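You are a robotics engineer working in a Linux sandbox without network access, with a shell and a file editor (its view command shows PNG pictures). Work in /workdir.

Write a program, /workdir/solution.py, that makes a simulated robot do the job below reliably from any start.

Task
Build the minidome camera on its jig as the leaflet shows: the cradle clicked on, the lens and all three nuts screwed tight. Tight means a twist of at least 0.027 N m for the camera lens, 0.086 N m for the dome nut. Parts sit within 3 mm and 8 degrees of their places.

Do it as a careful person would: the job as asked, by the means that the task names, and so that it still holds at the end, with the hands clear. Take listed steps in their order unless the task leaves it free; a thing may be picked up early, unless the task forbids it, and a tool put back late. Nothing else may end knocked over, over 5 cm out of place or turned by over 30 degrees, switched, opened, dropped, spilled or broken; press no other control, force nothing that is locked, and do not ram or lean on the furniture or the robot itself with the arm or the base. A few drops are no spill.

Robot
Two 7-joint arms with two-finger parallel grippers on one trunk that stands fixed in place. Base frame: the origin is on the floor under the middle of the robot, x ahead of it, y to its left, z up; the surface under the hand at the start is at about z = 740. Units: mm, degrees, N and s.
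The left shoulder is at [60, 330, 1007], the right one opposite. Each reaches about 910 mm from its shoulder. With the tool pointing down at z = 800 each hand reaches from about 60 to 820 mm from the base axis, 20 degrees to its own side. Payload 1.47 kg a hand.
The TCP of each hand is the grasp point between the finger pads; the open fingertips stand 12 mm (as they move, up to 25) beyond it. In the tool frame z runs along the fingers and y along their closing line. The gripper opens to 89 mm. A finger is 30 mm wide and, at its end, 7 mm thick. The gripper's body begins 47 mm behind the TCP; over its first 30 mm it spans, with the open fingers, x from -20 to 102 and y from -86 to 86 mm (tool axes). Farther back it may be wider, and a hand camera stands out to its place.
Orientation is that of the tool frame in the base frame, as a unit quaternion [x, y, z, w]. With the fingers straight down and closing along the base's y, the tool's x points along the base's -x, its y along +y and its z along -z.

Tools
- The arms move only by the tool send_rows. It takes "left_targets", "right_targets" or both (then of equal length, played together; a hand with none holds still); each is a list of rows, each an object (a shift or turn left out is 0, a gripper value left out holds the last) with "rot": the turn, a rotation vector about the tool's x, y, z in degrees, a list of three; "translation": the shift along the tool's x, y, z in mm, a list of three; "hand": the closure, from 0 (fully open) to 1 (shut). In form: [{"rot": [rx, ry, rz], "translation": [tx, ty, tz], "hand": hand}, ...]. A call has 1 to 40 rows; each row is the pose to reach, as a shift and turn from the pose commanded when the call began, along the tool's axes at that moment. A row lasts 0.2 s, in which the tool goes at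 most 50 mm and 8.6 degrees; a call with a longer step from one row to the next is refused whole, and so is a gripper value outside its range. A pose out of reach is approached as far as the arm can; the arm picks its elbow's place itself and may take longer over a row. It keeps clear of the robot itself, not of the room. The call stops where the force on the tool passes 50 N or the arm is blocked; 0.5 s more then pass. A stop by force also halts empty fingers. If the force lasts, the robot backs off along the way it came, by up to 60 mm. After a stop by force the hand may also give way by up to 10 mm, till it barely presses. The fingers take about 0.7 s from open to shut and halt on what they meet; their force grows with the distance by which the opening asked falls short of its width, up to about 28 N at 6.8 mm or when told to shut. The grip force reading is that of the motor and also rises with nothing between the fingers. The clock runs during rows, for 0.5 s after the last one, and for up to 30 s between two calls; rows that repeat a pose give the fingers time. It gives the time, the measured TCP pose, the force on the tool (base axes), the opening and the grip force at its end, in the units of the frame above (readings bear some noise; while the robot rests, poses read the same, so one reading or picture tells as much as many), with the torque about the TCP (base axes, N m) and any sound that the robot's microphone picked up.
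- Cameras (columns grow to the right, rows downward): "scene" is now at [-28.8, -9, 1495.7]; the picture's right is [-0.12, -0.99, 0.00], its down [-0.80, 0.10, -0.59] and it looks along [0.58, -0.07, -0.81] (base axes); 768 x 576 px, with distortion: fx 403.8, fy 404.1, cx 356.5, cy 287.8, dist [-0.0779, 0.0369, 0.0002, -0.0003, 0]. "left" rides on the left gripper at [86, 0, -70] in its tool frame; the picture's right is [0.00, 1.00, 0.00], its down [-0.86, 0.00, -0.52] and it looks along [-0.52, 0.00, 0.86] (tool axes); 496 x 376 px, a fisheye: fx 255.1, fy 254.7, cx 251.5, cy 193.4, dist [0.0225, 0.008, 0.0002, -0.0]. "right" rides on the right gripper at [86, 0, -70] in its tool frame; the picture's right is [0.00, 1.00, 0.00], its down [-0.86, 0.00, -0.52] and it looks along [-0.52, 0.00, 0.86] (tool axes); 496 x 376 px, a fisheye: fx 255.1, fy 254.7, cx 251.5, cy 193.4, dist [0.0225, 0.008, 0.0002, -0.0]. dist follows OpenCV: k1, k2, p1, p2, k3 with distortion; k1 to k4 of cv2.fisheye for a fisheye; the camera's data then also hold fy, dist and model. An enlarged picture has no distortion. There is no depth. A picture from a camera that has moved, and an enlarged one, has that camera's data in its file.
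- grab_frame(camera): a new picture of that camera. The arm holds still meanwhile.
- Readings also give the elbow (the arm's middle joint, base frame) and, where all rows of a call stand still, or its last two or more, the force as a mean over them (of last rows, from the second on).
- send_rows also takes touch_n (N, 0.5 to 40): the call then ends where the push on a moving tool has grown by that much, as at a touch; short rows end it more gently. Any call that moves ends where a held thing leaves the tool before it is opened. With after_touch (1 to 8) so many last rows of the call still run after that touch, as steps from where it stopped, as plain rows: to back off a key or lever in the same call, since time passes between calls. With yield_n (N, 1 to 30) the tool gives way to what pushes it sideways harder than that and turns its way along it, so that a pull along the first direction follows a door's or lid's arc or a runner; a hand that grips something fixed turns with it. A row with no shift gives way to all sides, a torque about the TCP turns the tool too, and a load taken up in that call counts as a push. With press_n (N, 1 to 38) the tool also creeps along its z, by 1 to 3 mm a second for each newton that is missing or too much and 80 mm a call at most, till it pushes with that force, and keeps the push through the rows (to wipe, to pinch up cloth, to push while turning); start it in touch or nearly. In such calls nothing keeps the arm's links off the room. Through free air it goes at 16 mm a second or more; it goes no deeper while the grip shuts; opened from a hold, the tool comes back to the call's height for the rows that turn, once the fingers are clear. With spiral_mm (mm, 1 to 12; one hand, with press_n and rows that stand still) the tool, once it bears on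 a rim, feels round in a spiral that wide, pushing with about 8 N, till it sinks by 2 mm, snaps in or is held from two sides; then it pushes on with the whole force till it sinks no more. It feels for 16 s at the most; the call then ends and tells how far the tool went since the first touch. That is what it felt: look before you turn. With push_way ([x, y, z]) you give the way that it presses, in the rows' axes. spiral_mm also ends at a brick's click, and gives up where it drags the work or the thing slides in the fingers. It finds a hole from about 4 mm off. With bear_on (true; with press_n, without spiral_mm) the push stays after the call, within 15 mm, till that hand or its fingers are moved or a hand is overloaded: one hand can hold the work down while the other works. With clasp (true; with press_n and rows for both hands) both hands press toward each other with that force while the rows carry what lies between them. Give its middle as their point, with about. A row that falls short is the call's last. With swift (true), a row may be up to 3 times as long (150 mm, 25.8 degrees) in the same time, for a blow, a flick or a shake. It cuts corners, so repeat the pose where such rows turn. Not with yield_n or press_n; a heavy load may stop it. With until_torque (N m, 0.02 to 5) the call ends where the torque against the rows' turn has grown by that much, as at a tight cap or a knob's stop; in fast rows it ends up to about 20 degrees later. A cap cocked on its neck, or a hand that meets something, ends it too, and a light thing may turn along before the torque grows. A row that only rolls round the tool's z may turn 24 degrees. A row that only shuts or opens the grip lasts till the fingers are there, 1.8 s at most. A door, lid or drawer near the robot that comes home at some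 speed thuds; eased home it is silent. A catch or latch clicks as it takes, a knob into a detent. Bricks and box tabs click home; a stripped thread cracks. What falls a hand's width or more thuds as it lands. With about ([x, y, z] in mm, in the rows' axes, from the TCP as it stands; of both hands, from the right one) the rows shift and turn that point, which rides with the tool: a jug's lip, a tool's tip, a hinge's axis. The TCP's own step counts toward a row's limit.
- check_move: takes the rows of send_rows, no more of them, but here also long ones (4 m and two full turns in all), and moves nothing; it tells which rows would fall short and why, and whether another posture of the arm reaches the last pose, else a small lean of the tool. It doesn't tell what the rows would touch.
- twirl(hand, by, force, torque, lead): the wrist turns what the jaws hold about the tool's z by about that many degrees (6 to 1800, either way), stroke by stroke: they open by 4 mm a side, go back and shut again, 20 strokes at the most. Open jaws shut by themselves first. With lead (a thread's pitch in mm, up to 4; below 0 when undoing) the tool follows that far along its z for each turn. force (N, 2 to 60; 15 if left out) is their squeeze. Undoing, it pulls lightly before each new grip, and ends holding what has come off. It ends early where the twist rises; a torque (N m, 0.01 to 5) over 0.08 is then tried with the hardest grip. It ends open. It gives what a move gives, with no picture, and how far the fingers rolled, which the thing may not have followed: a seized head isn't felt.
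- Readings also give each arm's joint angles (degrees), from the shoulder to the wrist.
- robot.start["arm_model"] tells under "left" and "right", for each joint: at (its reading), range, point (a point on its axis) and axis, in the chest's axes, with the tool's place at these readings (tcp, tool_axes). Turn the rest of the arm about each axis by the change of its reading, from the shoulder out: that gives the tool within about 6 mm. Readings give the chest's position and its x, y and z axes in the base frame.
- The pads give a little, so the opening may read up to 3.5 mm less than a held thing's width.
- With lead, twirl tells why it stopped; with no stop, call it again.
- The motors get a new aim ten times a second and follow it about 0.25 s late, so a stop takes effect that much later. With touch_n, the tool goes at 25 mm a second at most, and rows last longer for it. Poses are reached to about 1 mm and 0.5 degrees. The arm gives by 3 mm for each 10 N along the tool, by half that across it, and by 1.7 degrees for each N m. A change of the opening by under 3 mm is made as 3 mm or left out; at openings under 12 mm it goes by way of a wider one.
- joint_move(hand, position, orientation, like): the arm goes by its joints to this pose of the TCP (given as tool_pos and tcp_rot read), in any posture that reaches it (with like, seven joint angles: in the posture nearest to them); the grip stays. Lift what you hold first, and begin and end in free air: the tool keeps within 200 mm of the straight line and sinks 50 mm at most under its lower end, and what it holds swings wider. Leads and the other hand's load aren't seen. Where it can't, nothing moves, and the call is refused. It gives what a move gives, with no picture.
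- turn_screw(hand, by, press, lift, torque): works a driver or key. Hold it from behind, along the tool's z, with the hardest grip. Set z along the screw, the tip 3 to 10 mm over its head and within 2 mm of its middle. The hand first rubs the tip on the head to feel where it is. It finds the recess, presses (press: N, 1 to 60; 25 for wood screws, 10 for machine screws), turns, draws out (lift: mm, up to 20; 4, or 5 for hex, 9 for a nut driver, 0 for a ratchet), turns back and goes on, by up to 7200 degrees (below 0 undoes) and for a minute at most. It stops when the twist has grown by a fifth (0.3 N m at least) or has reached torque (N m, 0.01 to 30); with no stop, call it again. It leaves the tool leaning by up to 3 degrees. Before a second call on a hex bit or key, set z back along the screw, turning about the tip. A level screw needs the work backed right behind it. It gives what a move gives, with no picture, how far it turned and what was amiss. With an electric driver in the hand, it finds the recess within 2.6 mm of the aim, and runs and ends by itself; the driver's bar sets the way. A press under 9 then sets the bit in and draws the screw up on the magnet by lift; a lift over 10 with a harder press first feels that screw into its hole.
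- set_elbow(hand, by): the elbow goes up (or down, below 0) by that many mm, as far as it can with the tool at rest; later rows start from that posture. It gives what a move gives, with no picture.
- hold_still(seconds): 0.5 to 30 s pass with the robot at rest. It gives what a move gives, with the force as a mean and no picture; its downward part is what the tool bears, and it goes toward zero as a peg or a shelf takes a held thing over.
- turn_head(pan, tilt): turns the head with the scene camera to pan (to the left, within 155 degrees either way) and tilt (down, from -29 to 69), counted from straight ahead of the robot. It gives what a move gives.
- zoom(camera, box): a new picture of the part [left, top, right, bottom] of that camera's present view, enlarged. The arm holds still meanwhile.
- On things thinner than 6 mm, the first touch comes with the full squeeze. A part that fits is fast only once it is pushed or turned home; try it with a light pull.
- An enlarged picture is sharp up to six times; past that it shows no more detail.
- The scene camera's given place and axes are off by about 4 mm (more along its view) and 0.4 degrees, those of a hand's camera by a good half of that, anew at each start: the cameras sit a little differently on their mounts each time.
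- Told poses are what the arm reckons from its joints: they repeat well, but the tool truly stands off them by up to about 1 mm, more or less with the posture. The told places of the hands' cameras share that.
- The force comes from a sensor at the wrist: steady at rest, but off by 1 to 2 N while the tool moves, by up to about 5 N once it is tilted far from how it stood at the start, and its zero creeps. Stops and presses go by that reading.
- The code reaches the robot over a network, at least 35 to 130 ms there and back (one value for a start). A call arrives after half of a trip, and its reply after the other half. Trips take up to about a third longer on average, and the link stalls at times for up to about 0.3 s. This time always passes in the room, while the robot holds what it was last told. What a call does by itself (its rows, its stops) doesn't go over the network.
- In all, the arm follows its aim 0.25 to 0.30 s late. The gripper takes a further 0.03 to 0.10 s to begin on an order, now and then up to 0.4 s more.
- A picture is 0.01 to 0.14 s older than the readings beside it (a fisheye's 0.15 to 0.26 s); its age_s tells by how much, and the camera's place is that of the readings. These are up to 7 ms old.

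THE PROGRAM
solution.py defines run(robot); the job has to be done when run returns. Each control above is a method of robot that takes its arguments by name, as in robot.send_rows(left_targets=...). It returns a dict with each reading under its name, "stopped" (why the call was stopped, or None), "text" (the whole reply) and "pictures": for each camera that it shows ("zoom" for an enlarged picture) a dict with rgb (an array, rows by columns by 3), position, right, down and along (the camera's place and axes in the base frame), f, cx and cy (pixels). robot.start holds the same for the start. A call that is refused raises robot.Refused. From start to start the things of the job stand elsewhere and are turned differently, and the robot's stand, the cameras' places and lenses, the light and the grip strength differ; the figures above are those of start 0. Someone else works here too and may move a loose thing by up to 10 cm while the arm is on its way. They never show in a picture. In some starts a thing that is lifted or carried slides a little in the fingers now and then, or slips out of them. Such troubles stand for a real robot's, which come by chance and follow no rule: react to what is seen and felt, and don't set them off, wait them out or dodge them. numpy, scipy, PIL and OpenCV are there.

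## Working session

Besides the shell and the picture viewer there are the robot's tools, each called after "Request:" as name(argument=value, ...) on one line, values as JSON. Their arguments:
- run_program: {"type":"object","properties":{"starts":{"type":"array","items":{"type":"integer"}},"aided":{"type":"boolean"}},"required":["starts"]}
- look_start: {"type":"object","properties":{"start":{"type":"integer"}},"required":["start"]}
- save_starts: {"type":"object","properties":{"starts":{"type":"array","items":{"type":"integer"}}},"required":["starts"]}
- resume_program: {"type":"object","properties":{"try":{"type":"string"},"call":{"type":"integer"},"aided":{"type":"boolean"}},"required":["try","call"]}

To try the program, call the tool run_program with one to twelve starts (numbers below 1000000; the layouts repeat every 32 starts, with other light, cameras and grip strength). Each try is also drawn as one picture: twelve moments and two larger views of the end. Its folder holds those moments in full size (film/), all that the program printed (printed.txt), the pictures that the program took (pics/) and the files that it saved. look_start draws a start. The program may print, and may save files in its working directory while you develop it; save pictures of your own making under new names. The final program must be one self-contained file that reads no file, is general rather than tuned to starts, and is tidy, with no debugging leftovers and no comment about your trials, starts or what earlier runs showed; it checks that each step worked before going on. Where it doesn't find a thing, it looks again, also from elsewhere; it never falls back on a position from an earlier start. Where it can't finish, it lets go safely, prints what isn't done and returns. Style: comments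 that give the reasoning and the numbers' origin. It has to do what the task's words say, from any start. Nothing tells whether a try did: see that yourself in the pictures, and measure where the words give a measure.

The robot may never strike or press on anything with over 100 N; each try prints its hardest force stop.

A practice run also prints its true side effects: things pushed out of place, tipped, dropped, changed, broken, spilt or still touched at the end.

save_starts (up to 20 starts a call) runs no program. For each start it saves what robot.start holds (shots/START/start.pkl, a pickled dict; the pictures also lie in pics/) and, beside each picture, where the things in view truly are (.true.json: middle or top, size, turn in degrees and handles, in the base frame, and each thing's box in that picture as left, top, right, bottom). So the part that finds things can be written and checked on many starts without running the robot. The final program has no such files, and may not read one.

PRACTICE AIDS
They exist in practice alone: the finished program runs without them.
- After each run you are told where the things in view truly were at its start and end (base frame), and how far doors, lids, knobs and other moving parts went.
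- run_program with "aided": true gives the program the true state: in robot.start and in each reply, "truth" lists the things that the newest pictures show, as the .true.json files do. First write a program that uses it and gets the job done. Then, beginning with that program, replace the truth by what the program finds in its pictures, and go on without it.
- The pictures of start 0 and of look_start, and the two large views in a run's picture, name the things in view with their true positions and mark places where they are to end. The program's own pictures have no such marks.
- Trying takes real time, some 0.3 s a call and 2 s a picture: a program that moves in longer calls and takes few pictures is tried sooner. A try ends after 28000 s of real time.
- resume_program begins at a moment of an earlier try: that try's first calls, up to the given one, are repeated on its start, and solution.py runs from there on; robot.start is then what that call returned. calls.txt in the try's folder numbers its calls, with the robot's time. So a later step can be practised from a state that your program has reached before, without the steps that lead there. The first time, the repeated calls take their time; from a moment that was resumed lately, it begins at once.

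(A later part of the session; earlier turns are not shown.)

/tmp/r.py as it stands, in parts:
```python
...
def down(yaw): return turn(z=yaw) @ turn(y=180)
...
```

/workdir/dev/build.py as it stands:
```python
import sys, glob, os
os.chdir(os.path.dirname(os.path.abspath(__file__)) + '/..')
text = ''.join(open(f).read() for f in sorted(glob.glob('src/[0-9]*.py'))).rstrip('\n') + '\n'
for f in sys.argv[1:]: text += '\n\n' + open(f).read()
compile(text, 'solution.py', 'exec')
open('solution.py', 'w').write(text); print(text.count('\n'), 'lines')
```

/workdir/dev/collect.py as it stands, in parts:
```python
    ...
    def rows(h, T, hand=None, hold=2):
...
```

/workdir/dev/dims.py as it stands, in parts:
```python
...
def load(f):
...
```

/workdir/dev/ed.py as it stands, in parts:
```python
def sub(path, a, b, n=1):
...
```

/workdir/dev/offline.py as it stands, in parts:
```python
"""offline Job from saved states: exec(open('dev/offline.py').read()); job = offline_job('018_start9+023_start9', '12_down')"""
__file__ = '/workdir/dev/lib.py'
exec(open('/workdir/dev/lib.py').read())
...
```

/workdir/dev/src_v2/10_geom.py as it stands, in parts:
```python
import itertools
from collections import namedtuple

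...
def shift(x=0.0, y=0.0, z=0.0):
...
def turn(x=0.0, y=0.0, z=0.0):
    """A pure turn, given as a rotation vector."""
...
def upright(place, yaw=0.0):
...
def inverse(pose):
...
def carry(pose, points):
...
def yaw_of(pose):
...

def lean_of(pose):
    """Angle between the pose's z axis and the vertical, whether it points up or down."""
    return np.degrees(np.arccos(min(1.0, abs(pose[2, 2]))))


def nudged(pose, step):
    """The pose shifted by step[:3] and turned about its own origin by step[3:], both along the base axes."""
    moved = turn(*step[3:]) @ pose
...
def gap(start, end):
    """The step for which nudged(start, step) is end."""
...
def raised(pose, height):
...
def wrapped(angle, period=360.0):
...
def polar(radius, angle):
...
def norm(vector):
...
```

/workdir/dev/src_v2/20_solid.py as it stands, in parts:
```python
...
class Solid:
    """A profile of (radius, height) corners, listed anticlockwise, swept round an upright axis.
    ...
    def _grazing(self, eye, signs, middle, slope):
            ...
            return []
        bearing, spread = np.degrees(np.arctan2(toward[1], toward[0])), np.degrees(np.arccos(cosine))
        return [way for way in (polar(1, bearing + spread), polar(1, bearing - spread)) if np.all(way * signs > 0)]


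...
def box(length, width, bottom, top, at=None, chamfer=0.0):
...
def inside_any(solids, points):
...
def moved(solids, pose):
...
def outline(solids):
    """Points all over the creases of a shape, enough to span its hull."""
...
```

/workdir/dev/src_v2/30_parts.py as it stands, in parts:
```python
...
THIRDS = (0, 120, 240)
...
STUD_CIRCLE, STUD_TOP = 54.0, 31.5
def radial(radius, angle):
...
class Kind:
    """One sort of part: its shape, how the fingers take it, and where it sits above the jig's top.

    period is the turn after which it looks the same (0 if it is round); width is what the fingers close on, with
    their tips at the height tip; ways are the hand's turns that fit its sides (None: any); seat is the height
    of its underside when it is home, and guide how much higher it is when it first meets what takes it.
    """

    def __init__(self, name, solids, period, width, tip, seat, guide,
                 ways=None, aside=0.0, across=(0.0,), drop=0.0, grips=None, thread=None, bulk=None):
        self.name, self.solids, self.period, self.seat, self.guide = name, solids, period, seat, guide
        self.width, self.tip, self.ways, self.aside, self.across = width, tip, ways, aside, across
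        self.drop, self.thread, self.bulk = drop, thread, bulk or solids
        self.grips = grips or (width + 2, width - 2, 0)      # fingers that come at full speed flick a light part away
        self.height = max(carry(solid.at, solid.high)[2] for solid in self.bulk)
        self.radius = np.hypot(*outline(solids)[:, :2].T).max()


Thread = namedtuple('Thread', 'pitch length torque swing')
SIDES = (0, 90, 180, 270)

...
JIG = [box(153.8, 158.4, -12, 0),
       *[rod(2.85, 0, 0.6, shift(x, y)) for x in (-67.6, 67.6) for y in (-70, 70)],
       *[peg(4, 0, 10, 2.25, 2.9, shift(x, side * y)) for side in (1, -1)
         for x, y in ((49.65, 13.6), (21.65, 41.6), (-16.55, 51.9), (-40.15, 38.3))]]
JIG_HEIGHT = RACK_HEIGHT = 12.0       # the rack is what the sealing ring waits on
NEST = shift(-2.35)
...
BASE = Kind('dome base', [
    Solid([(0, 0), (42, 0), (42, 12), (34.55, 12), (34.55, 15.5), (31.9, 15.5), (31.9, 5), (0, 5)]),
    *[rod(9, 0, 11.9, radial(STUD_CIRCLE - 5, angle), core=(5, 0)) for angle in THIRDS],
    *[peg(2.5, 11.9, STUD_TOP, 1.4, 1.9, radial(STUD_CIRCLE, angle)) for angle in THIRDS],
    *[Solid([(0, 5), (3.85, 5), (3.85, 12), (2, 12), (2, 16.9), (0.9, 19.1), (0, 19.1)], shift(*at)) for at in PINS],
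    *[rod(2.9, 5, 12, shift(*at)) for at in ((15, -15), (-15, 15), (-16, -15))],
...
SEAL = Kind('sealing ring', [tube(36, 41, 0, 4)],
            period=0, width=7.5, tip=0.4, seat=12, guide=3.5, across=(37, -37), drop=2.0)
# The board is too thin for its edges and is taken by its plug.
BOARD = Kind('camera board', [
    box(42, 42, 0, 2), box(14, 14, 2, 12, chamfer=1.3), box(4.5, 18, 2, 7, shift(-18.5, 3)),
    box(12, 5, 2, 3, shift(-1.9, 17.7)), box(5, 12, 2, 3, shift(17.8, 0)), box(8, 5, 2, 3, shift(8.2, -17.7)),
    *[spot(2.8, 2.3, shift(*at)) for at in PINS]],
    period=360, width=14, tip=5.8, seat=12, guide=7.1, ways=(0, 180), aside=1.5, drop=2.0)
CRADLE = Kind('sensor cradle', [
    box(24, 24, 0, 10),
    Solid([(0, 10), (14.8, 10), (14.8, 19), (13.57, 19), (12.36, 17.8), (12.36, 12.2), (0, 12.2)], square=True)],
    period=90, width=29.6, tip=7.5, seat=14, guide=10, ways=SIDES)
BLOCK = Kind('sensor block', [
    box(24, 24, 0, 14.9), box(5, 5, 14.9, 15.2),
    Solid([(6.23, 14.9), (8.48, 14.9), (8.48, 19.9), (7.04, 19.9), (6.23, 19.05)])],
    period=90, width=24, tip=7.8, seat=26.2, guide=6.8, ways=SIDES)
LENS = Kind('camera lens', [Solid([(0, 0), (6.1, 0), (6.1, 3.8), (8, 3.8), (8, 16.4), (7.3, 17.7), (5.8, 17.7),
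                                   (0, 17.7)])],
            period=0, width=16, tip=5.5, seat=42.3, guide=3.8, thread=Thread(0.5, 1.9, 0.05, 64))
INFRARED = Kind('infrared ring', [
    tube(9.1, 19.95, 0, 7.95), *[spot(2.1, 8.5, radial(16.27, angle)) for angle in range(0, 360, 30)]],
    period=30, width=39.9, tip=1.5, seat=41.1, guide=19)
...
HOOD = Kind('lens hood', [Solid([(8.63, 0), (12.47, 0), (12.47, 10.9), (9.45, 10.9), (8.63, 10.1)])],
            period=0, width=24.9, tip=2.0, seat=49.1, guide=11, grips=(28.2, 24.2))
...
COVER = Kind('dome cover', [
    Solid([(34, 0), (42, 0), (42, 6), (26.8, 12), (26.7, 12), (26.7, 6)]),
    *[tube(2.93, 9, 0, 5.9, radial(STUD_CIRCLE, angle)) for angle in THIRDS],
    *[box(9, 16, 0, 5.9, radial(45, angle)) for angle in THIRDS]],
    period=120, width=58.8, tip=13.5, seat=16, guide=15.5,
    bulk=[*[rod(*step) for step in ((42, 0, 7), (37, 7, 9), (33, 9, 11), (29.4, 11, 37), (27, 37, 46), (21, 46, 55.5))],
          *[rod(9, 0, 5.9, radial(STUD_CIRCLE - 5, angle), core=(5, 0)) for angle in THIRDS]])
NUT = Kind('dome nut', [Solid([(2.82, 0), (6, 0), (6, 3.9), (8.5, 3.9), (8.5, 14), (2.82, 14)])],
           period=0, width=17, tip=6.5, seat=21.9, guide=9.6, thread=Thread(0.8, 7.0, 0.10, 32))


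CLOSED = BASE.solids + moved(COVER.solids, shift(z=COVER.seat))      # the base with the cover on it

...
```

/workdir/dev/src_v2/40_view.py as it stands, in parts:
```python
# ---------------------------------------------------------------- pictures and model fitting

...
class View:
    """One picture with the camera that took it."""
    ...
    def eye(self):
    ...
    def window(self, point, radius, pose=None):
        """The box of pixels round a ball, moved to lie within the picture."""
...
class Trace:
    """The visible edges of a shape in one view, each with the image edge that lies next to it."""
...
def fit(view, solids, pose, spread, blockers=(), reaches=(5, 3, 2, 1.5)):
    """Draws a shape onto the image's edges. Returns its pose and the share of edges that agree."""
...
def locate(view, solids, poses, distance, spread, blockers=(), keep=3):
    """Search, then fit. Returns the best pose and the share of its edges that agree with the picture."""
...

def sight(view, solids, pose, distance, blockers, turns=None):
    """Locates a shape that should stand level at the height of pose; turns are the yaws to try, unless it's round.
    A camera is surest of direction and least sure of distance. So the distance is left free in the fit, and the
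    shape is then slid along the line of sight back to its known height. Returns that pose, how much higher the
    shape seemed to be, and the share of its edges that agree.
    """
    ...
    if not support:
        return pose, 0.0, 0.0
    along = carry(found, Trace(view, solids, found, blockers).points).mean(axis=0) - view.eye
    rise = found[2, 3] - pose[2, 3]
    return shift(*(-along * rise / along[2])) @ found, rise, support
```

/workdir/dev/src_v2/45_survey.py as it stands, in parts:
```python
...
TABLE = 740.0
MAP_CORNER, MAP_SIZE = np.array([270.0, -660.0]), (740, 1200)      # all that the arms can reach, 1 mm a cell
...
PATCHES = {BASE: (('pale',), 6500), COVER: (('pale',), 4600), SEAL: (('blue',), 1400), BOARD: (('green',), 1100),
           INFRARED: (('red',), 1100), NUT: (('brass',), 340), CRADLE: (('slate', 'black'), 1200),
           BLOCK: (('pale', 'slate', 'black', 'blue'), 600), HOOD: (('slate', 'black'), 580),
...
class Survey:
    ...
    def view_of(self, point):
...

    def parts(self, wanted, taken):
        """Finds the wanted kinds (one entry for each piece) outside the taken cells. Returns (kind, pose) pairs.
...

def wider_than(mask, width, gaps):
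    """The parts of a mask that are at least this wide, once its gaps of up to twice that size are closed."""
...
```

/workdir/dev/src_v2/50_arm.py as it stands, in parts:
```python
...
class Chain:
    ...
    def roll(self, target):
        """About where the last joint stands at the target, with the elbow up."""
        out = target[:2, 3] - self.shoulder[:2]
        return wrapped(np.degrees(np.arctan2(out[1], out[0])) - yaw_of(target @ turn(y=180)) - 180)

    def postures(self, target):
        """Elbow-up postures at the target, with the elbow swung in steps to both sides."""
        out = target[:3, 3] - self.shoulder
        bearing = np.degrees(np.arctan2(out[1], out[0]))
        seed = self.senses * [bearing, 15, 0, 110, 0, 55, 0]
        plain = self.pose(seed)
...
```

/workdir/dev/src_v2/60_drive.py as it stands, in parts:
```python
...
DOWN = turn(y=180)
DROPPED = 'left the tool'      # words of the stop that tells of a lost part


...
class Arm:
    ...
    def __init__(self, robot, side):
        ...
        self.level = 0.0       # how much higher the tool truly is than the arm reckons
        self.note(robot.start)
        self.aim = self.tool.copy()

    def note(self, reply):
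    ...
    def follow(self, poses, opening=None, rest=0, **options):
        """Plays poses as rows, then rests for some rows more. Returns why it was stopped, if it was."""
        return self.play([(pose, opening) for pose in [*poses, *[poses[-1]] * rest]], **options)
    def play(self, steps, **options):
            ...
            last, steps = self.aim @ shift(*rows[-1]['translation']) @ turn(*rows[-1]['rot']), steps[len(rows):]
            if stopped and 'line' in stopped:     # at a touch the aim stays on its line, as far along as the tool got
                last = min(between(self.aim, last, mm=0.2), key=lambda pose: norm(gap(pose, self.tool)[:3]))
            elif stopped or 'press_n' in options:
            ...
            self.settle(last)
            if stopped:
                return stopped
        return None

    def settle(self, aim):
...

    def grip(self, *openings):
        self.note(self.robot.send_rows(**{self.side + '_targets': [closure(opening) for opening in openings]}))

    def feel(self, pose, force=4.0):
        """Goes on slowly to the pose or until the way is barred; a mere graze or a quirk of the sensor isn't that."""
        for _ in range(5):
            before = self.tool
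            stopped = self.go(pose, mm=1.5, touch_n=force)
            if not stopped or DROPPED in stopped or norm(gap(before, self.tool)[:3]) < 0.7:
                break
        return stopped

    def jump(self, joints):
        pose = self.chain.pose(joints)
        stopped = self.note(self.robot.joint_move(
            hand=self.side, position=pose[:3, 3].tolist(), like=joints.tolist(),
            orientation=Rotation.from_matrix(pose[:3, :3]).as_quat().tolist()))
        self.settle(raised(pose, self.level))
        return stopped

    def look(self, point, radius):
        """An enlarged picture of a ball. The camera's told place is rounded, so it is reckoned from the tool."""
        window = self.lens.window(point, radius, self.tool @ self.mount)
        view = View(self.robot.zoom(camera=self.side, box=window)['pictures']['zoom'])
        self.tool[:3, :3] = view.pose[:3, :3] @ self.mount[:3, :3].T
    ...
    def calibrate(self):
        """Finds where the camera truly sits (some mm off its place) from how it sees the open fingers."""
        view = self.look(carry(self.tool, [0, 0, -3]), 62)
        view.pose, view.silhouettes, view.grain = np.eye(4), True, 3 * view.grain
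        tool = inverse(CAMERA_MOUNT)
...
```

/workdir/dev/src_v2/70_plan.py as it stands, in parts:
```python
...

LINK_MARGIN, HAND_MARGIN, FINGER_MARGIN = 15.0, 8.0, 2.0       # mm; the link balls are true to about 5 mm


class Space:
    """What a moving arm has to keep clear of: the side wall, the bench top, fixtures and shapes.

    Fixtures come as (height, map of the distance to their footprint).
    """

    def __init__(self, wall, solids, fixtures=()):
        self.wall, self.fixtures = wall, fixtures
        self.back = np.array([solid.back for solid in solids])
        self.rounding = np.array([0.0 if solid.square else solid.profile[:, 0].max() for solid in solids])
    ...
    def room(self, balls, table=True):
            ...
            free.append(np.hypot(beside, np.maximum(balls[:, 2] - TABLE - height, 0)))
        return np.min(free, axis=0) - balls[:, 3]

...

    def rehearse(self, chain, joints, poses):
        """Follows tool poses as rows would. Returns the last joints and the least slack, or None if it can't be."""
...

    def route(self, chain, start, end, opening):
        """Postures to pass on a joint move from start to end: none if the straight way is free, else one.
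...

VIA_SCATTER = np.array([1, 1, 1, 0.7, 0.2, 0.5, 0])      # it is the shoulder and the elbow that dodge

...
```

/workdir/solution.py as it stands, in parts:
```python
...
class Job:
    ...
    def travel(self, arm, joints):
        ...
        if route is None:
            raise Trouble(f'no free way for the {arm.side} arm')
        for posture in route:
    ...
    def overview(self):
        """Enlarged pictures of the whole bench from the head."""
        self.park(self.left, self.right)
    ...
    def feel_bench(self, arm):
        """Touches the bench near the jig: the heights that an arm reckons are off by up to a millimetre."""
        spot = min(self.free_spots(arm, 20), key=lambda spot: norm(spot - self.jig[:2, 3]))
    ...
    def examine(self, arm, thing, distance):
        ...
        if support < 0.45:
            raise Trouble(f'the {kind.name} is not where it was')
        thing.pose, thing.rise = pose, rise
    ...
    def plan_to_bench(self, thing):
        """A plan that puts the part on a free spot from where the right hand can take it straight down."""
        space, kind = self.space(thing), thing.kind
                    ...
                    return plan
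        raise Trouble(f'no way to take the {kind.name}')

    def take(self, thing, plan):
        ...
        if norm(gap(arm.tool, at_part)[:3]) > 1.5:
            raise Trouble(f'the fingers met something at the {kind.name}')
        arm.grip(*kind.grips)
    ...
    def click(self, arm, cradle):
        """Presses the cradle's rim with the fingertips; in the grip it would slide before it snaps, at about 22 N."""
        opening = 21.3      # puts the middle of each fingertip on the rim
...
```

```bash
cd /workdir && cat > /tmp/edit1.py <<'E'
import sys; sys.path.insert(0, '/workdir/dev')
from ed import sub
# ---- parts
sub('src/30_parts.py', '''    period is the turn after which it looks the same (0 if it is round); width is what the fingers close on, with
    their tips at the height tip; ways are the hand's turns that fit its sides (None: any); seat is the height
    of its underside when it is home, and guide how much higher it is when it first meets what takes it.
    """

    def __init__(self, name, solids, period, width, tip, seat, guide,
                 ways=None, aside=0.0, across=(0.0,), drop=0.0, grips=None, thread=None, bulk=None):
        self.name, self.solids, self.period, self.seat, self.guide = name, solids, period, seat, guide
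        self.width, self.tip, self.ways, self.aside, self.across = width, tip, ways, aside, across
        self.drop, self.thread, self.bulk = drop, thread, bulk or solids
        self.grips = grips or (width + 2, width - 2, 0)      # fingers that come at full speed flick a light part away
        self.height = max(carry(solid.at, solid.high)[2] for solid in self.bulk)
        self.radius = np.hypot(*outline(solids)[:, :2].T).max()


Thread = namedtuple('Thread', 'pitch length torque swing')
''', '''    period is the turn after which it looks the same (0 if it is round). width is what the fingers close on, with
    their tips at the height tip, aside and across from its middle; ways are the hand's turns that fit its sides.
    seat is the height of its underside when it is home. Above that, it first meets what takes it at guide, is let
    go at drop where the fingers can go no lower, and rests at proud until it is clicked or screwed home.
    """

    def __init__(self, name, solids, period, width, tip, seat, guide, ways=range(0, 360, 15), aside=0.0,
                 across=(0.0,), drop=0.0, proud=0.0, grips=None, thread=None, bulk=None):
        self.name, self.solids, self.period, self.seat, self.guide = name, solids, period, seat, guide
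        self.width, self.tip, self.ways, self.aside, self.across = width, tip, ways, aside, across
        self.drop, self.proud, self.thread, self.bulk = drop, proud, thread, bulk or solids
        self.grips = grips or (width + 2, width - 2, 0)      # fingers that come at full speed flick a light part away
        self.points = outline(self.bulk)
        self.height, self.radius = self.points[:, 2].max(), np.hypot(*self.points[:, :2].T).max()
        self.large = self.radius > 25


# free: degrees that a part can be turned blindly, a little short of its stop. torque: the twist to reach, in N m.
# stiffness: how fast the twist may grow, in N m a degree. swings: how far the hand may turn each way, the best first.
Thread = namedtuple('Thread', 'free torque stiffness swings')
''')
sub('src/30_parts.py', "across=(37, -37), drop=2.0)", "across=(37, -37), drop=2.5)")
sub('src/30_parts.py', "period=90, width=29.6, tip=7.5, seat=14, guide=10, ways=SIDES)", "period=90, width=29.6, tip=7.5, seat=14, guide=10, ways=SIDES, proud=1.3)")
sub('src/30_parts.py', '''LENS = Kind('camera lens', [Solid([(0, 0), (6.1, 0), (6.1, 3.8), (8, 3.8), (8, 16.4), (7.3, 17.7), (5.8, 17.7),
                                   (0, 17.7)])],
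            period=0, width=16, tip=5.5, seat=42.3, guide=3.8, thread=Thread(0.5, 1.9, 0.05, 64))''',
'''# The lens has three turns to go, onto a hard stop. Tight is 0.027 N m; the wrist's sensor alone scatters by that much.
LENS = Kind('camera lens', [Solid([(0, 0), (6.1, 0), (6.1, 3.8), (8, 3.8), (8, 16.4), (7.3, 17.7), (5.8, 17.7),
                                   (0, 17.7)])],
            period=0, width=16, tip=5.5, seat=42.3, guide=3.8, proud=1.8, thread=Thread(950, 0.09, 0.02, (60, 37, 25)))''')
sub('src/30_parts.py', '''NUT = Kind('dome nut', [Solid([(2.82, 0), (6, 0), (6, 3.9), (8.5, 3.9), (8.5, 14), (2.82, 14)])],
           period=0, width=17, tip=6.5, seat=21.9, guide=9.6, thread=Thread(0.8, 7.0, 0.10, 32))


CLOSED''', '''# A nut has almost six turns to go and then squeezes the seal. Tight is 0.086 N m; its thread sticks and slips by 0.03.
NUT = Kind('dome nut', [Solid([(2.82, 0), (6, 0), (6, 3.9), (8.5, 3.9), (8.5, 14), (2.82, 14)])],
           period=0, width=17, tip=6.5, seat=21.9, guide=9.6, proud=4.5, thread=Thread(2000, 0.14, 0.002, (50, 37, 25)))

ORDER = (BASE, SEAL, BOARD, CRADLE, BLOCK, LENS, INFRARED, HOOD, COVER, NUT, NUT, NUT)      # the leaflet's steps
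SITS_ON = {SEAL: BASE, BOARD: BASE, CRADLE: BOARD, BLOCK: CRADLE, LENS: BLOCK, INFRARED: LENS, HOOD: LENS,
           COVER: BASE, NUT: BASE}
CLOSED''')
# ---- view
sub('src/40_view.py', '''def sight(view, solids, pose, distance, blockers, turns=None):''', '''def slid(view, pose, point, rise):
    """The pose slid along the line of sight to a point, until it is higher by rise."""
    along = point - view.eye
    return shift(*(along * rise / along[2])) @ pose


def sight(view, solids, pose, distance, blockers, turns=None):''')
sub('src/40_view.py', '''    shape is then slid along the line of sight back to its known height. Returns that pose, how much higher the
    shape seemed to be, and the share of its edges that agree.''', '''    shape is then slid along the line of sight back to its known height. Returns that pose, the pose as it was
    fitted, and the share of its edges that agree.''')
sub('src/40_view.py', '''        return pose, 0.0, 0.0
    along = carry(found, Trace(view, solids, found, blockers).points).mean(axis=0) - view.eye
    rise = found[2, 3] - pose[2, 3]
    return shift(*(-along * rise / along[2])) @ found, rise, support''', '''        return pose, pose, 0.0
    seen = carry(found, Trace(view, solids, found, blockers).points).mean(axis=0)
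    return slid(view, found, seen, pose[2, 3] - found[2, 3]), found, support''')
# ---- geom
sub('src/10_geom.py', '''def lean_of(pose):
    """Angle between the pose's z axis and the vertical, whether it points up or down."""
    return np.degrees(np.arccos(min(1.0, abs(pose[2, 2]))))''', '''def lean_of(pose):
    """Angle between the pose's z axis and the vertical."""
    return np.degrees(np.arccos(np.clip(pose[2, 2], -1, 1)))


def bearing(start, end):
    return np.degrees(np.arctan2(end[1] - start[1], end[0] - start[0]))''')
sub('src/10_geom.py', "import itertools\n", "import contextlib\nimport itertools\n")
sub('src/20_solid.py', '''        bearing, spread = np.degrees(np.arctan2(toward[1], toward[0])), np.degrees(np.arccos(cosine))
        return [way for way in (polar(1, bearing + spread), polar(1, bearing - spread)) if np.all(way * signs > 0)]''',
'''        facing, spread = bearing((0, 0), toward), np.degrees(np.arccos(cosine))
        return [way for way in (polar(1, facing + spread), polar(1, facing - spread)) if np.all(way * signs > 0)]''')
sub('src/50_arm.py', '''        out = target[:2, 3] - self.shoulder[:2]
        return wrapped(np.degrees(np.arctan2(out[1], out[0])) - yaw_of(target @ turn(y=180)) - 180)''',
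'''        return wrapped(bearing(self.shoulder, target[:2, 3]) - yaw_of(target @ turn(y=180)) - 180)''')
sub('src/50_arm.py', '''        out = target[:3, 3] - self.shoulder
        bearing = np.degrees(np.arctan2(out[1], out[0]))
        seed = self.senses * [bearing, 15, 0, 110, 0, 55, 0]''', '''        seed = self.senses * [bearing(self.shoulder, target[:2, 3]), 15, 0, 110, 0, 55, 0]''')
# ---- survey
s = open('/workdir/src/45_survey.py').read()
a, b = s.index('    def parts(self, wanted, taken):'), s.index('def wider_than')
s = s[:a] + '''    def sightings(self, kind, taken, jig):
        """Poses that a kind of part could have outside the taken cells, each with how well it fits, the best first."""
        found = []
        for middle in self.patches(*PATCHES[kind]):
            if taken[cell(middle)]:
                continue
            view = self.view_of(np.r_[middle, TABLE])
            on_jig = inside_any(JIG[:1], carry(inverse(jig), [[*middle, TABLE + 6]]))[0]
            foot = TABLE + (JIG_HEIGHT if on_jig else RACK_HEIGHT if kind is SEAL else 0)
            # A patch's middle is the middle of the part's body, seen at a slant.
            place = slid(view, shift(*middle), [*middle, TABLE + 6], foot + min(kind.height / 2, 10) - TABLE - 6)
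            poses = [upright([*place[:2, 3], foot], yaw) for yaw in np.arange(0, kind.period or 1, 7.5)]
            found.append(locate(view, kind.solids, poses, 4 + kind.radius / 3, LEVEL))
        return sorted(found, key=lambda one: -one[1])


def cell(place):
    """The map's row and column under a place."""
    return tuple(np.clip(place[:2] - MAP_CORNER, 0, np.array(MAP_SIZE) - 1).astype(int))


''' + s[b:]
open('/workdir/src/45_survey.py', 'w').write(s)
# ---- drive
sub('src/60_drive.py', "DROPPED = 'left the tool'      # words of the stop that tells of a lost part\n", "TOUCHED = 'as was asked'       # words of the stop that tells of a touch; any other stop is trouble\n")
sub('src/60_drive.py', '''        self.note(robot.start)
        self.aim = self.tool.copy()
''', '''        self.parked = False
        self.load = None       # the thing in its fingers
        self.note(robot.start)
        self.aim = self.tool.copy()
''')
sub('src/60_drive.py', '''"""Plays poses as rows, then rests for some rows more. Returns why it was stopped, if it was."""''', '''"""Plays poses as rows, then rests for some rows more. Returns whether it ended at a touch."""''')
sub('src/60_drive.py', '''            if stopped and 'line' in stopped:     # at a touch the aim stays on its line, as far along as the tool got
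''', '''            touched = TOUCHED in (stopped or '')
            if touched:     # then the aim stays on its line, as far along as the tool got
''')
sub('src/60_drive.py', '''            if stopped:
                return stopped
        return None
''', '''            if touched:
                return True
            if stopped:
                raise Trouble(stopped)
        return False
''')
s = open('/workdir/src/60_drive.py').read()
a, b = s.index('    def grip(self, *openings):'), s.index('    def look(self')
s = s[:a] + '''    def grip(self, *openings):
        self.play([(self.aim, opening) for opening in openings])

    def holds(self):
        """Whether the load is still between the fingers, whose pads give by up to 3.5 mm."""
        return self.load is not None and -3.5 < self.opening - self.load.kind.width < 1.5

    def feel(self, pose, force=4.0, mm=1.5):
        """Goes on slowly to the pose or until the way is barred; a mere graze or a quirk of the sensor isn't that."""
        for _ in range(5):
            before = self.tool
            if not self.go(pose, mm=mm, touch_n=force) or norm(gap(before, self.tool)[:3]) < 0.7:
                break

    def jump(self, joints):
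        pose = self.chain.pose(joints)
        stopped = self.note(self.robot.joint_move(
            hand=self.side, position=pose[:3, 3].tolist(), like=joints.tolist(),
            orientation=Rotation.from_matrix(pose[:3, :3]).as_quat().tolist()))
        self.settle(raised(pose, self.level))
        if stopped:
            raise Trouble(stopped)

''' + s[b:]
s = s.replace('''        view = self.look(carry(self.tool, [0, 0, -3]), 62)
''', '''        self.grip(FULLY_OPEN)
        view = self.look(carry(self.tool, [0, 0, -3]), 62)
''')
open('/workdir/src/60_drive.py', 'w').write(s)
E
python3 /tmp/edit1.py && grep -n "def grip" -A3 dev/src_v2/60_drive.py
```

```text
86:    def grip(self, *openings):
87-        self.note(self.robot.send_rows(**{self.side + '_targets': [closure(opening) for opening in openings]}))
88-
89-    def feel(self, pose, force=4.0):
```

```bash
cd /workdir && python3 - <<'E'
s = open('src/70_plan.py').read()
s = s.replace('''    Fixtures come as (height, map of the distance to their footprint).
    """

    def __init__(self, wall, solids, fixtures=()):
        self.wall, self.fixtures = wall, fixtures
''', '''    Fixtures come as (height, map of the distance to their footprint). lenience is taken off all margins.
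    """

    def __init__(self, wall, solids, fixtures=(), lenience=0.0):
        self.wall, self.fixtures, self.lenience = wall, fixtures, lenience
''').replace("return np.min(free, axis=0) - balls[:, 3]", "return np.min(free, axis=0) - balls[:, 3] + self.lenience")
a, b = s.index('    def rehearse('), s.index('    def route(')
s = s[:a] + '''    def postures(self, chain, tool, opening):
        """The best few postures at a pose in free air: roomy ones, with the elbow little swung."""
        free = [joints for joints in chain.postures(tool) if self.slack(chain, joints, opening) >= 0]
        return sorted(free, key=lambda joints: abs(joints[2]) / 3 - min(self.body_slack(chain, joints), 25))[:4]

    def allows(self, chain, joints, poses):
        """Whether rows can lead the arm from this posture through the poses."""
        for pose in [*between(chain.pose(joints), poses[0]), *poses[1:]]:
            joints = chain.solve(joints, pose)
            if not chain.sound(joints) or self.body_slack(chain, joints) < 0:
                return False
        return True

''' + s[b:]
s = s.replace('''LINK_MARGIN, HAND_MARGIN, FINGER_MARGIN = 15.0, 8.0, 2.0       # mm; the link balls are true to about 5 mm
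''', '''LINK_MARGIN, HAND_MARGIN, FINGER_MARGIN = 15.0, 8.0, 2.0       # mm; the link balls are true to about 5 mm
VIA_SCATTER = np.array([1, 1, 1, 0.7, 0.2, 0.5, 0])      # it is the shoulder and the elbow that dodge


def placed(balls, pose):
    return np.c_[carry(pose, balls[:, :3]), balls[:, 3]]
''')
s = s[:s.index('VIA_SCATTER = np.array([1, 1, 1, 0.7, 0.2, 0.5, 0])', s.index('def route'))]
s += '''# ---------------------------------------------------------------- ways to take, carry and turn a part

SPARE = 7.0          # mm that each open finger stands off a part it is to take
AJAR = 6.0           # mm that the fingers open between two strokes at a thread
BACK_OFF = 100.0     # from this far back along the fingers the camera has its first look
HOVER = 14.0         # mm between a held part and what takes it, for the camera to see both
FIRST_TURN = 25.0    # degrees that a threaded part is started by, before the hand lets go of it

Plan = namedtuple('Plan', 'arm joints hold goal hover lenience')
Stance = namedtuple('Stance', 'arm joints hold swing')


def gape(kind):
    return min(kind.width + 2 * SPARE, FULLY_OPEN)


def pinch(width, tip, way, tilt, across=0.0):
    """The tool's pose with the fingertips at the height tip. A tilt is about the closing line, so the pads stay flat.

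    The pad's lower corner has a radius of 4.3 mm and lies 11.7 mm off the middle; the more the hand tilts,
    the more that corner does the holding.
    """
    corner = 11.7 * np.clip(tilt / 25, -1, 1)
    height = tip + 4.3 + (11.7 - abs(corner)) * abs(np.sin(np.radians(tilt)))
    return upright((0, 0, height), way) @ DOWN @ turn(y=tilt) @ shift(corner, across, 4.3 - tip_depth(width))


def grasps(kind, tilt):
    """The tool's poses, in the part's frame, in which the fingers can hold it."""
    return [shift(kind.aside) @ pinch(kind.width, kind.tip, way, tilt, across)
            for way in kind.ways for across in kind.across]


def carrying(space, thing, hold, end):
    """Poses of a held part on its way to end: straight up, across as low as is safe, and straight down.

    Carried low, a part that slips has little way to fall; at 25 mm it still clears any small part on the bench.
    """
    kind = thing.kind
    rim = [(*polar(kind.radius - 6, angle), 6, 6) for angle in range(0, 360, 30)]
    balls = np.vstack([(0, 0, 6, 6), rim, placed(np.vstack([finger_balls(kind.width), HAND_BALLS]), hold)])

    def at(pose, height):
        return raised(pose, height - pose[2, 3])

    def safe(pose):
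        return next((height for height in TABLE + np.arange(25, 125, 8)
                     if space.room(placed(balls, at(pose, height))).min() > 12), TABLE + 125)

    stations = [thing.pose, *between(thing.pose, end, mm=36)]
    legs = [max(safe(pose) for pose in [first, *between(first, second, mm=12)])
            for first, second in zip(stations, stations[1:])]
    heights = np.maximum([thing.pose[2, 3] + 20, *legs], [*legs, end[2, 3]])
    way = between(thing.pose, at(thing.pose, heights[0]), mm=25)
    for station, height in zip(stations[1:], heights[1:]):
        way += between(way[-1], at(station, height), mm=48, degrees=8.3)
    return way + between(way[-1], end, mm=25)


def errand(space, thing, hold, goal, hover):
    """The tool's poses from where it takes a part to where it lets go of it."""
    way = [thing.pose, *carrying(space, thing, hold, raised(goal, hover)), goal]
    if thing.kind.thread:
        way.append(goal @ turn(z=-FIRST_TURN))
    return [pose @ hold for pose in way]


def best_plan(arm, space, thing, holds, goals, hover, whim, suits=lambda tool: True):
    """Tries holds, the roomiest first, with the goals that need the least turning. Returns a Plan or None.

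    Of equally roomy holds, it prefers those that bring the wrist's last joint near the angle whim.
    """
    chain, ranked = arm.chain, []
    for hold in holds:
        tool = thing.pose @ hold
        slack = space.finger_slack(tool, gape(thing.kind))
        if slack >= 0 and chain.may_reach(tool):
            ranked.append((abs(chain.roll(tool) - whim) / 60 - min(slack, 8), len(ranked), hold))
    for _, _, hold in sorted(ranked):
        near = [goal for goal in goals if suits(goal @ hold) and chain.may_reach(goal @ hold)]
        near.sort(key=lambda goal: abs(chain.roll(goal @ hold) - chain.roll(thing.pose @ hold))
                  + abs(chain.roll(goal @ hold) - whim) + norm(goal[:3, 3] - thing.pose[:3, 3]))
        postures = space.postures(chain, thing.pose @ hold @ shift(z=-BACK_OFF), FULLY_OPEN) if near else []
        for goal in near[:3] if postures else []:
            way = errand(space, thing, hold, goal, hover)
            for joints in postures:
                if space.allows(chain, joints, way):
                    return Plan(arm, joints, hold, goal, hover, space.lenience)
    return None


def best_stance(arm, space, pose, holds, opening, swing, whim):
    """A posture above a built-in part, from which the hand can come down on it and turn by swing either way."""
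    chain = arm.chain
    for hold in sorted(holds, key=lambda hold: abs(chain.roll(pose @ hold) - whim)):
        way = [pose @ turn(z=swing * share) @ hold for share in (0, 0.33, 0.67, 1, 0.5, 0, -0.33, -0.67, -1)]
        if chain.may_reach(way[0]) and all(space.finger_slack(tool, opening) >= 0 for tool in way):
            for height in (70, 45):
                for joints in space.postures(chain, raised(way[0], height), opening):
                    if space.allows(chain, joints, way):
                        return Stance(arm, joints, hold, swing)
    return None


'''
open('src/70_plan.py', 'w').write(s)
E
cat > src/75_bench.py <<'E'
# ---------------------------------------------------------------- what is known of the bench

FREE = [3, 3, 3, 5, 5, 5]       # spread for fitting a thing that may lie askew
# Shares of a shape's edges that agree with a picture: about 0.8 where the part is, 0.5 for a black part between
# the black fingers, and under 0.3 where there is no such part.
PLAIN, SURE, PRESENT, FAINT = 0.72, 0.55, 0.36, 0.25


def lying(kind, place, yaws, leans, heights):
    """Poses of a part with its middle over a place and its lowest point at each height, leaning every way."""
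    poses = []
    for yaw, lean in itertools.product(yaws, leans):
        for heading in range(0, 360, 15 if lean == 90 else 45 if lean % 180 else 360):
            pose = turn(z=heading) @ turn(y=lean) @ upright((0, 0, -kind.height / 2), yaw - heading * (lean < 90))
            lowest = carry(pose, kind.points)[:, 2].min()
            poses += [shift(*place[:2], height - lowest) @ pose for height in heights]
    return poses


class Thing:
    """One part, and what is believed of it."""

    def __init__(self, kind, pose, sure=True, level=True):
        self.kind, self.pose = kind, pose
        self.sure = sure        # it has been made out clearly
        self.level = level      # its height and lean are known from what bears it, not from a picture
        self.bias = 0.0         # how much too high the hand's camera sees it
        self.held = None        # its pose in the tool frame, while it is in a hand
        self.haven = None       # where it can be put down if it does not go in
        self.free_turn = kind.thread.free if kind.thread else 0

    def solids(self):
        return moved(self.kind.solids, self.pose)

    def middle(self):
        return carry(self.pose, [0, 0, self.kind.height / 2])

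    def tolerance(self):
        """Differences in height and lean that one picture plainly tells; the larger the part, the finer."""
        if self.kind.radius > 35:
            return (0.9, 1.0) if self.held is not None else (2.0, 1.5)
        return 2.5, 4.0

    def observe(self, view, distance, blockers, heights=()):
        """Puts the pose right from a picture, and returns whether the part is there, within distance.

        The believed height and lean are kept unless the picture plainly says otherwise. Where the shape fits poorly,
        other ways of lying are tried: all of them at the heights given, or else only a lean, if the part is large.
        """
        kind = self.kind
        pose, found, support = sight(view, kind.solids, self.pose, distance, blockers,
                                     (-6, -3, 0, 3, 6) if kind.period else None)
        free, share = fit(view, kind.solids, found, FREE, blockers)
        leans = np.degrees(np.arcsin(np.minimum(np.array([3, 7, 14]) / (2 * kind.radius), 0.5)))     # an edge lifted
        round_about = np.arange(0, kind.period or 1, 10)
        batches = [(round_about, (0,)), (None, leans), ((0,), (90,)), (round_about, (180,))]
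        for yaws, leans in batches if len(heights) else batches[1:1 + kind.large]:
            if share < PLAIN:
                if yaws is None:
                    yaws = (yaw_of(pose), yaw_of(free))[:1 + bool(kind.period)]
                poses = lying(kind, self.middle(), yaws, leans, heights if len(heights) else [pose[2, 3]])
                other, agreeing = locate(view, kind.solids, poses, distance + 4, FREE, blockers, keep=6)
                if agreeing > share + 0.08:
                    free, share = other, agreeing
        height, lean = self.tolerance()
        differs = abs(free[2, 3] - self.bias - pose[2, 3]) > height or lean_of(inverse(pose) @ free) > lean
        if share > support - 0.03 and (differs or not self.level):
            pose, support = slid(view, free, carry(free, [0, 0, kind.height / 2]), -self.bias), share
            self.level = self.level and support < PRESENT
        elif len(heights):
            self.bias = np.clip(found[2, 3] - pose[2, 3], -2, 2)
        if support >= PRESENT:
            self.pose = pose
        return support >= PRESENT


class Bench:
    """The jig, the side wall, the fixtures, and the parts: loose ones and those built in."""

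    def __init__(self, wall):
        self.jig, self.wall, self.fixtures = None, wall, []
        self.loose, self.built = [], []
        self.leads = []         # where parts were when something went wrong
        self.survey = self.known = self.tall = None

    def take_stock(self, views):
        """Finds the parts that are still to be built in, in pictures from the head.

        Kinds whose patches look alike are told apart by their edges, the most telling shapes first. What fits
        clearly is dealt out first; a part that lies askew fits poorly and gets what is left.
        """
        self.survey = survey = Survey(views)
        self.wall, self.known = survey.wall(self.jig), survey.cover(JIG, self.jig)
        self.tall = wider_than(survey.clutter(self.known), 120, 8)
        self.loose, wanted = [], list(ORDER[len(self.built):])
        taken = self.taken(survey)
        sightings = {kind: survey.sightings(kind, taken, self.jig) for kind in PATCHES if kind in wanted}
        for needed in (SURE, FAINT):
            for kind, seen in sightings.items():
                for pose, support in seen:
                    if kind in wanted and support > needed and not taken[cell(pose[:2, 3])]:
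                        suspect = any(lead.kind is kind and norm(gap(lead.pose, pose)[:2]) < 15 for lead in self.leads)
                        self.loose.append(Thing(kind, pose, sure=support > SURE and not suspect))
                        wanted.remove(kind)
                        taken |= survey.cover(kind.bulk, pose)
        self.map_fixtures()

    def taken(self, survey):
        """The cells of a survey that are accounted for."""
        covers = [survey.cover(thing.kind.bulk, thing.pose) for thing in self.loose + self.built if thing.sure]
        return np.any([self.tall, *covers], axis=0)

    def map_fixtures(self):
        """All else that is not bare wood is a fixture.

        One picture gives no heights. Cables and stands are low, cartons and devices are a hand high,
        and anything as wide as the leaflet rises to its height a little behind its foot.
        """
        for thing in self.loose + self.built:
            self.known |= self.survey.cover(thing.kind.bulk, thing.pose)
        low = self.survey.clutter(self.known)
        bulky = wider_than(low, 50, 14) & ~self.known
        behind = ndimage.distance_transform_edt(self.tall) > 45
        self.fixtures = [(height, ndimage.distance_transform_edt(~mask))
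                         for height, mask in ((13, low), (90, bulky), (270, behind)) if mask.any()]

    def hints(self, kind, survey):
        """The likeliest places for a missing part."""
        return [Thing(kind, pose, sure=False) for pose, _ in survey.sightings(kind, self.taken(survey), self.jig)[:3]]

    def space(self, without=None, lenience=0.0):
        if not self.fixtures:
            # Until the bench has been looked over, keep 14 cm above it and short of whatever stands at its back.
            return Space(self.wall, [box(2000, 3000, 0, TABLE + 140), box(400, 3000, 0, 1100, shift(1020))])
        things = [thing for thing in self.loose + self.built if thing is not without]
        solids = [solid for thing in things for solid in moved(thing.kind.bulk, thing.pose)]
        return Space(self.wall, solids + moved(JIG, self.jig), self.fixtures, lenience)

    def free_spots(self, arm, radius, without=None):
        """Places on the bare bench that the arm reaches with ease and that have room all round."""
        spots = np.array([(x, y, TABLE + 6, 0) for x in range(380, 680, 20) for y in range(-300, 320, 20)], float)
        spots = spots[np.linalg.norm(spots[:, :2] - arm.chain.shoulder[:2], axis=1) < 640]
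        spots = spots[spots[:, 1] > self.wall + 200]
        room = self.space(without).room(spots, table=False) - radius
        return spots[room > min(45, room.max() - 5), :2]

    def blockers(self, place, without=None):
        """The shapes near a place that may hide what lies there."""
        return [solid for thing in self.loose + self.built
                if thing is not without and norm(thing.pose[:2, 3] - place[:2]) < 120 for solid in thing.solids()]

    def rests(self, thing):
        """The heights at which a loose part may have come to lie: on the bench, on the jig, or on the work."""
        near = norm(gap(self.jig, thing.pose)[:2]) < 110
        top = max([TABLE + JIG_HEIGHT, *[part.pose[2, 3] + part.kind.height for part in self.built if near]])
        return np.arange(TABLE, top + 10, 7)

    def in_the_way(self):
        """Loose parts within the base's outline (63 mm from its middle), or high enough to meet the hand near it."""
        def crowds(thing):
            points = carry(inverse(self.jig @ NEST) @ thing.pose, thing.kind.points)
            return np.any(np.hypot(*points[:, :2].T) < np.where(points[:, 2] > 33, 90, 66))
        return [thing for thing in self.loose if crowds(thing)]

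    def under(self, kind):
        return next(thing for thing in self.built if thing.kind is SITS_ON[kind])

    def seat_of(self, kind):
        """The pose that a part of this kind has when it is home."""
        if kind is BASE:
            return self.jig @ NEST
        under = self.under(kind)
        yaw = yaw_of((under if under.kind.period else self.built[0]).pose)
        seat = upright([*under.pose[:2, 3], self.jig[2, 3] + kind.seat], yaw)
        if kind is NUT:
            return seat @ radial(STUD_CIRCLE, THIRDS[sum(thing.kind is NUT for thing in self.built)])
        return seat

    def is_home(self, thing):
        """Whether this is the part that is due, and in its place within the 3 mm and 8 degrees that the job allows."""
        kind = thing.kind
        if kind is not ORDER[len(self.built)]:
            return False
        off = inverse(self.seat_of(kind)) @ thing.pose
        height, lean = thing.tolerance()
        return (norm(off[:2, 3]) < 3 and abs(off[2, 3] - kind.proud) < height and lean_of(off) < lean
                and (not kind.period or abs(wrapped(yaw_of(off), kind.period)) < 8))

    def build_in(self, thing):
        kind, seat = thing.kind, self.seat_of(thing.kind)
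        turned = wrapped(yaw_of(thing.pose) - yaw_of(seat), kind.period) if kind.period else 0.0
        thing.pose = upright([*thing.pose[:2, 3], seat[2, 3] + kind.proud], yaw_of(seat) + turned)
        thing.level = True
        self.loose.remove(thing)
        self.built.append(thing)


E
cat > src/78_strokes.py <<'E'
# ---------------------------------------------------------------- screwing

class Strokes:
    """Screws a part down stroke by stroke. The hand turns about the part's own axis, so it may well be tilted.

    Angles count clockwise from the stance. The fingers stay at the height for the part at home, and sink by half
    a millimetre in each stroke: that follows the pitch and presses lightly enough to start the thread.
    """

    LEAST_STEP = 4.0       # degrees; the pads and the wrist wind up by about that much

    def __init__(self, stance, thing, home):
        self.arm, self.hold, self.swing = stance.arm, stance.hold, stance.swing
        self.kind, self.home = thing.kind, home
        self.ajar = thing.kind.width + AJAR
        self.angle = 0.0

    def tool(self, angle):
        return raised(self.home, -0.25 * (1 + angle / self.swing)) @ turn(z=-angle) @ self.hold

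    def arc(self, end, opening, step=8.2):
        """Steps on to an angle, and one more for the arm to catch up."""
        angles = np.linspace(self.angle, end, int(abs(end - self.angle) / step) + 2)[1:]
        self.angle = end
        return [(self.tool(angle), opening) for angle in [*angles, end]]

    def run_down(self, angle):
        """Turns blindly by up to an angle, in swift rows."""
        steps = []
        for _ in range(int(angle / (2 * self.swing))):
            for end, during, after in ((-self.swing, self.ajar, 0), (self.swing, 0, self.ajar)):
                steps += [*self.arc(end, during, step=25.1), (self.tool(end), after)]
        self.arm.play(steps, swift=True)

    def twist(self):
        """The torque about the part's axis that works against the hand, in N m."""
        arm = self.arm
        return arm.torque[2] + np.cross(arm.tool[:3, 3] - self.home[:3, 3], arm.force)[2] / 1000

    def tighten(self):
        """Turns on until the part is tight, and returns how far that was.

        The twist is read at rest, between steps too short to overshoot. The sensor's zero shifts with the hand's
        pose, so what counts in the end is how much the reading drops when the fingers open.
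        """
        arm, thread = self.arm, self.kind.thread
        turned, firmest = 0.0, 0.0
        while turned < thread.free + 720:
            arm.play(self.arc(-self.swing, self.ajar, step=25.1), swift=True)
            zero, step = self.twist(), self.LEAST_STEP
            arm.grip(0)
            while step > 0 and self.angle < self.swing:
                arm.play(self.arc(min(self.angle + max(step, self.LEAST_STEP), self.swing), 0))
                step = (thread.torque - (self.twist() - zero)) / thread.stiffness
            turned += self.angle + self.swing
            loaded = self.twist()
            arm.grip(self.ajar)
            firmest = max(firmest, loaded - self.twist())
            # A weak grip slips a little short of the aim, which leaves that much to spare.
            if firmest > thread.torque * (0.9 if turned < 720 else 0.75):
                return turned
        raise Trouble(f'the {self.kind.name} does not get tight')


E
cat > src/80_job.py <<'E'
# ---------------------------------------------------------------- the job

PARKED = {'right': shift(350, -305, 1180), 'left': shift(350, 330, 1180)}      # high, out of the head's view
TILTS = (0, 8, -8, 16, -16, 24, -24, 32, -32)       # a hand that leans reaches 4 mm farther for each degree
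WHIMS = (0, 90, -90, 45, 140, -140, -45, 0)         # each new try at a step prefers another turn of the hand


class Job:
    def __init__(self, robot):
        self.robot, self.troubles = robot, (Trouble, robot.Refused)
        self.right, self.left = self.arms = Arm(robot, 'right'), Arm(robot, 'left')
        # The wall is not seen yet. It can be no nearer than the right arm reaches now, or when it hangs plain.
        links = self.right.chain.link_balls(self.right.joints)
        self.bench = Bench(min((links[:, 1] - links[:, 3]).min() - 1, self.right.chain.shoulder[1] - 150))
        self.correction = np.eye(4)       # from where the head's camera sees things to where they are
        self.stale = False                # things may have moved since the head last looked
        self.current = None               # the loose part being dealt with
        self.whim = 0

    # ------------------------------------------------------------ getting about

    def travel(self, arm, joints):
        route = self.bench.space().route(arm.chain, arm.joints, joints, arm.opening)
        if route is None:
            raise Trouble(f'no free way for the {arm.side} arm')
        arm.parked = False
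        for posture in route:
            arm.jump(posture)

    def park(self, *arms):
        for arm in arms:
            if not arm.parked:
                self.travel(arm, arm.chain.postures(PARKED[arm.side] @ turn(z=-90) @ DOWN)[0])
                arm.parked = True

    def visit(self, arm, joints):
        self.park(*[other for other in self.arms if other is not arm])
        self.travel(arm, joints)

    def withdraw(self, arm):
        """Straight up, until the fingertips are above the finished camera (84 mm)."""
        if arm.aim[2, 3] < TABLE + 124:
            arm.go(raised(arm.aim, TABLE + 125 - arm.aim[2, 3]), rest=0)

    def nearest(self, place):
        return sorted(self.arms, key=lambda arm: norm(arm.chain.shoulder - place))

    def overlook(self, place, back):
        """Brings a hand to where its camera sees a place well. Returns its arm, or None if neither gets there."""
        space = self.bench.space()
        ways = sorted((180, 90, -90), key=lambda way: abs(wrapped(way - 180 - self.whim)))
        for lean, arm, way in itertools.product((0, 20, 40), self.nearest(place), ways):
            tool = upright(place, bearing(arm.chain.shoulder, place)) @ turn(y=-lean) @ turn(z=way) @ DOWN
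            for joints in space.postures(arm.chain, tool @ shift(z=-back), FULLY_OPEN):
                self.visit(arm, joints)
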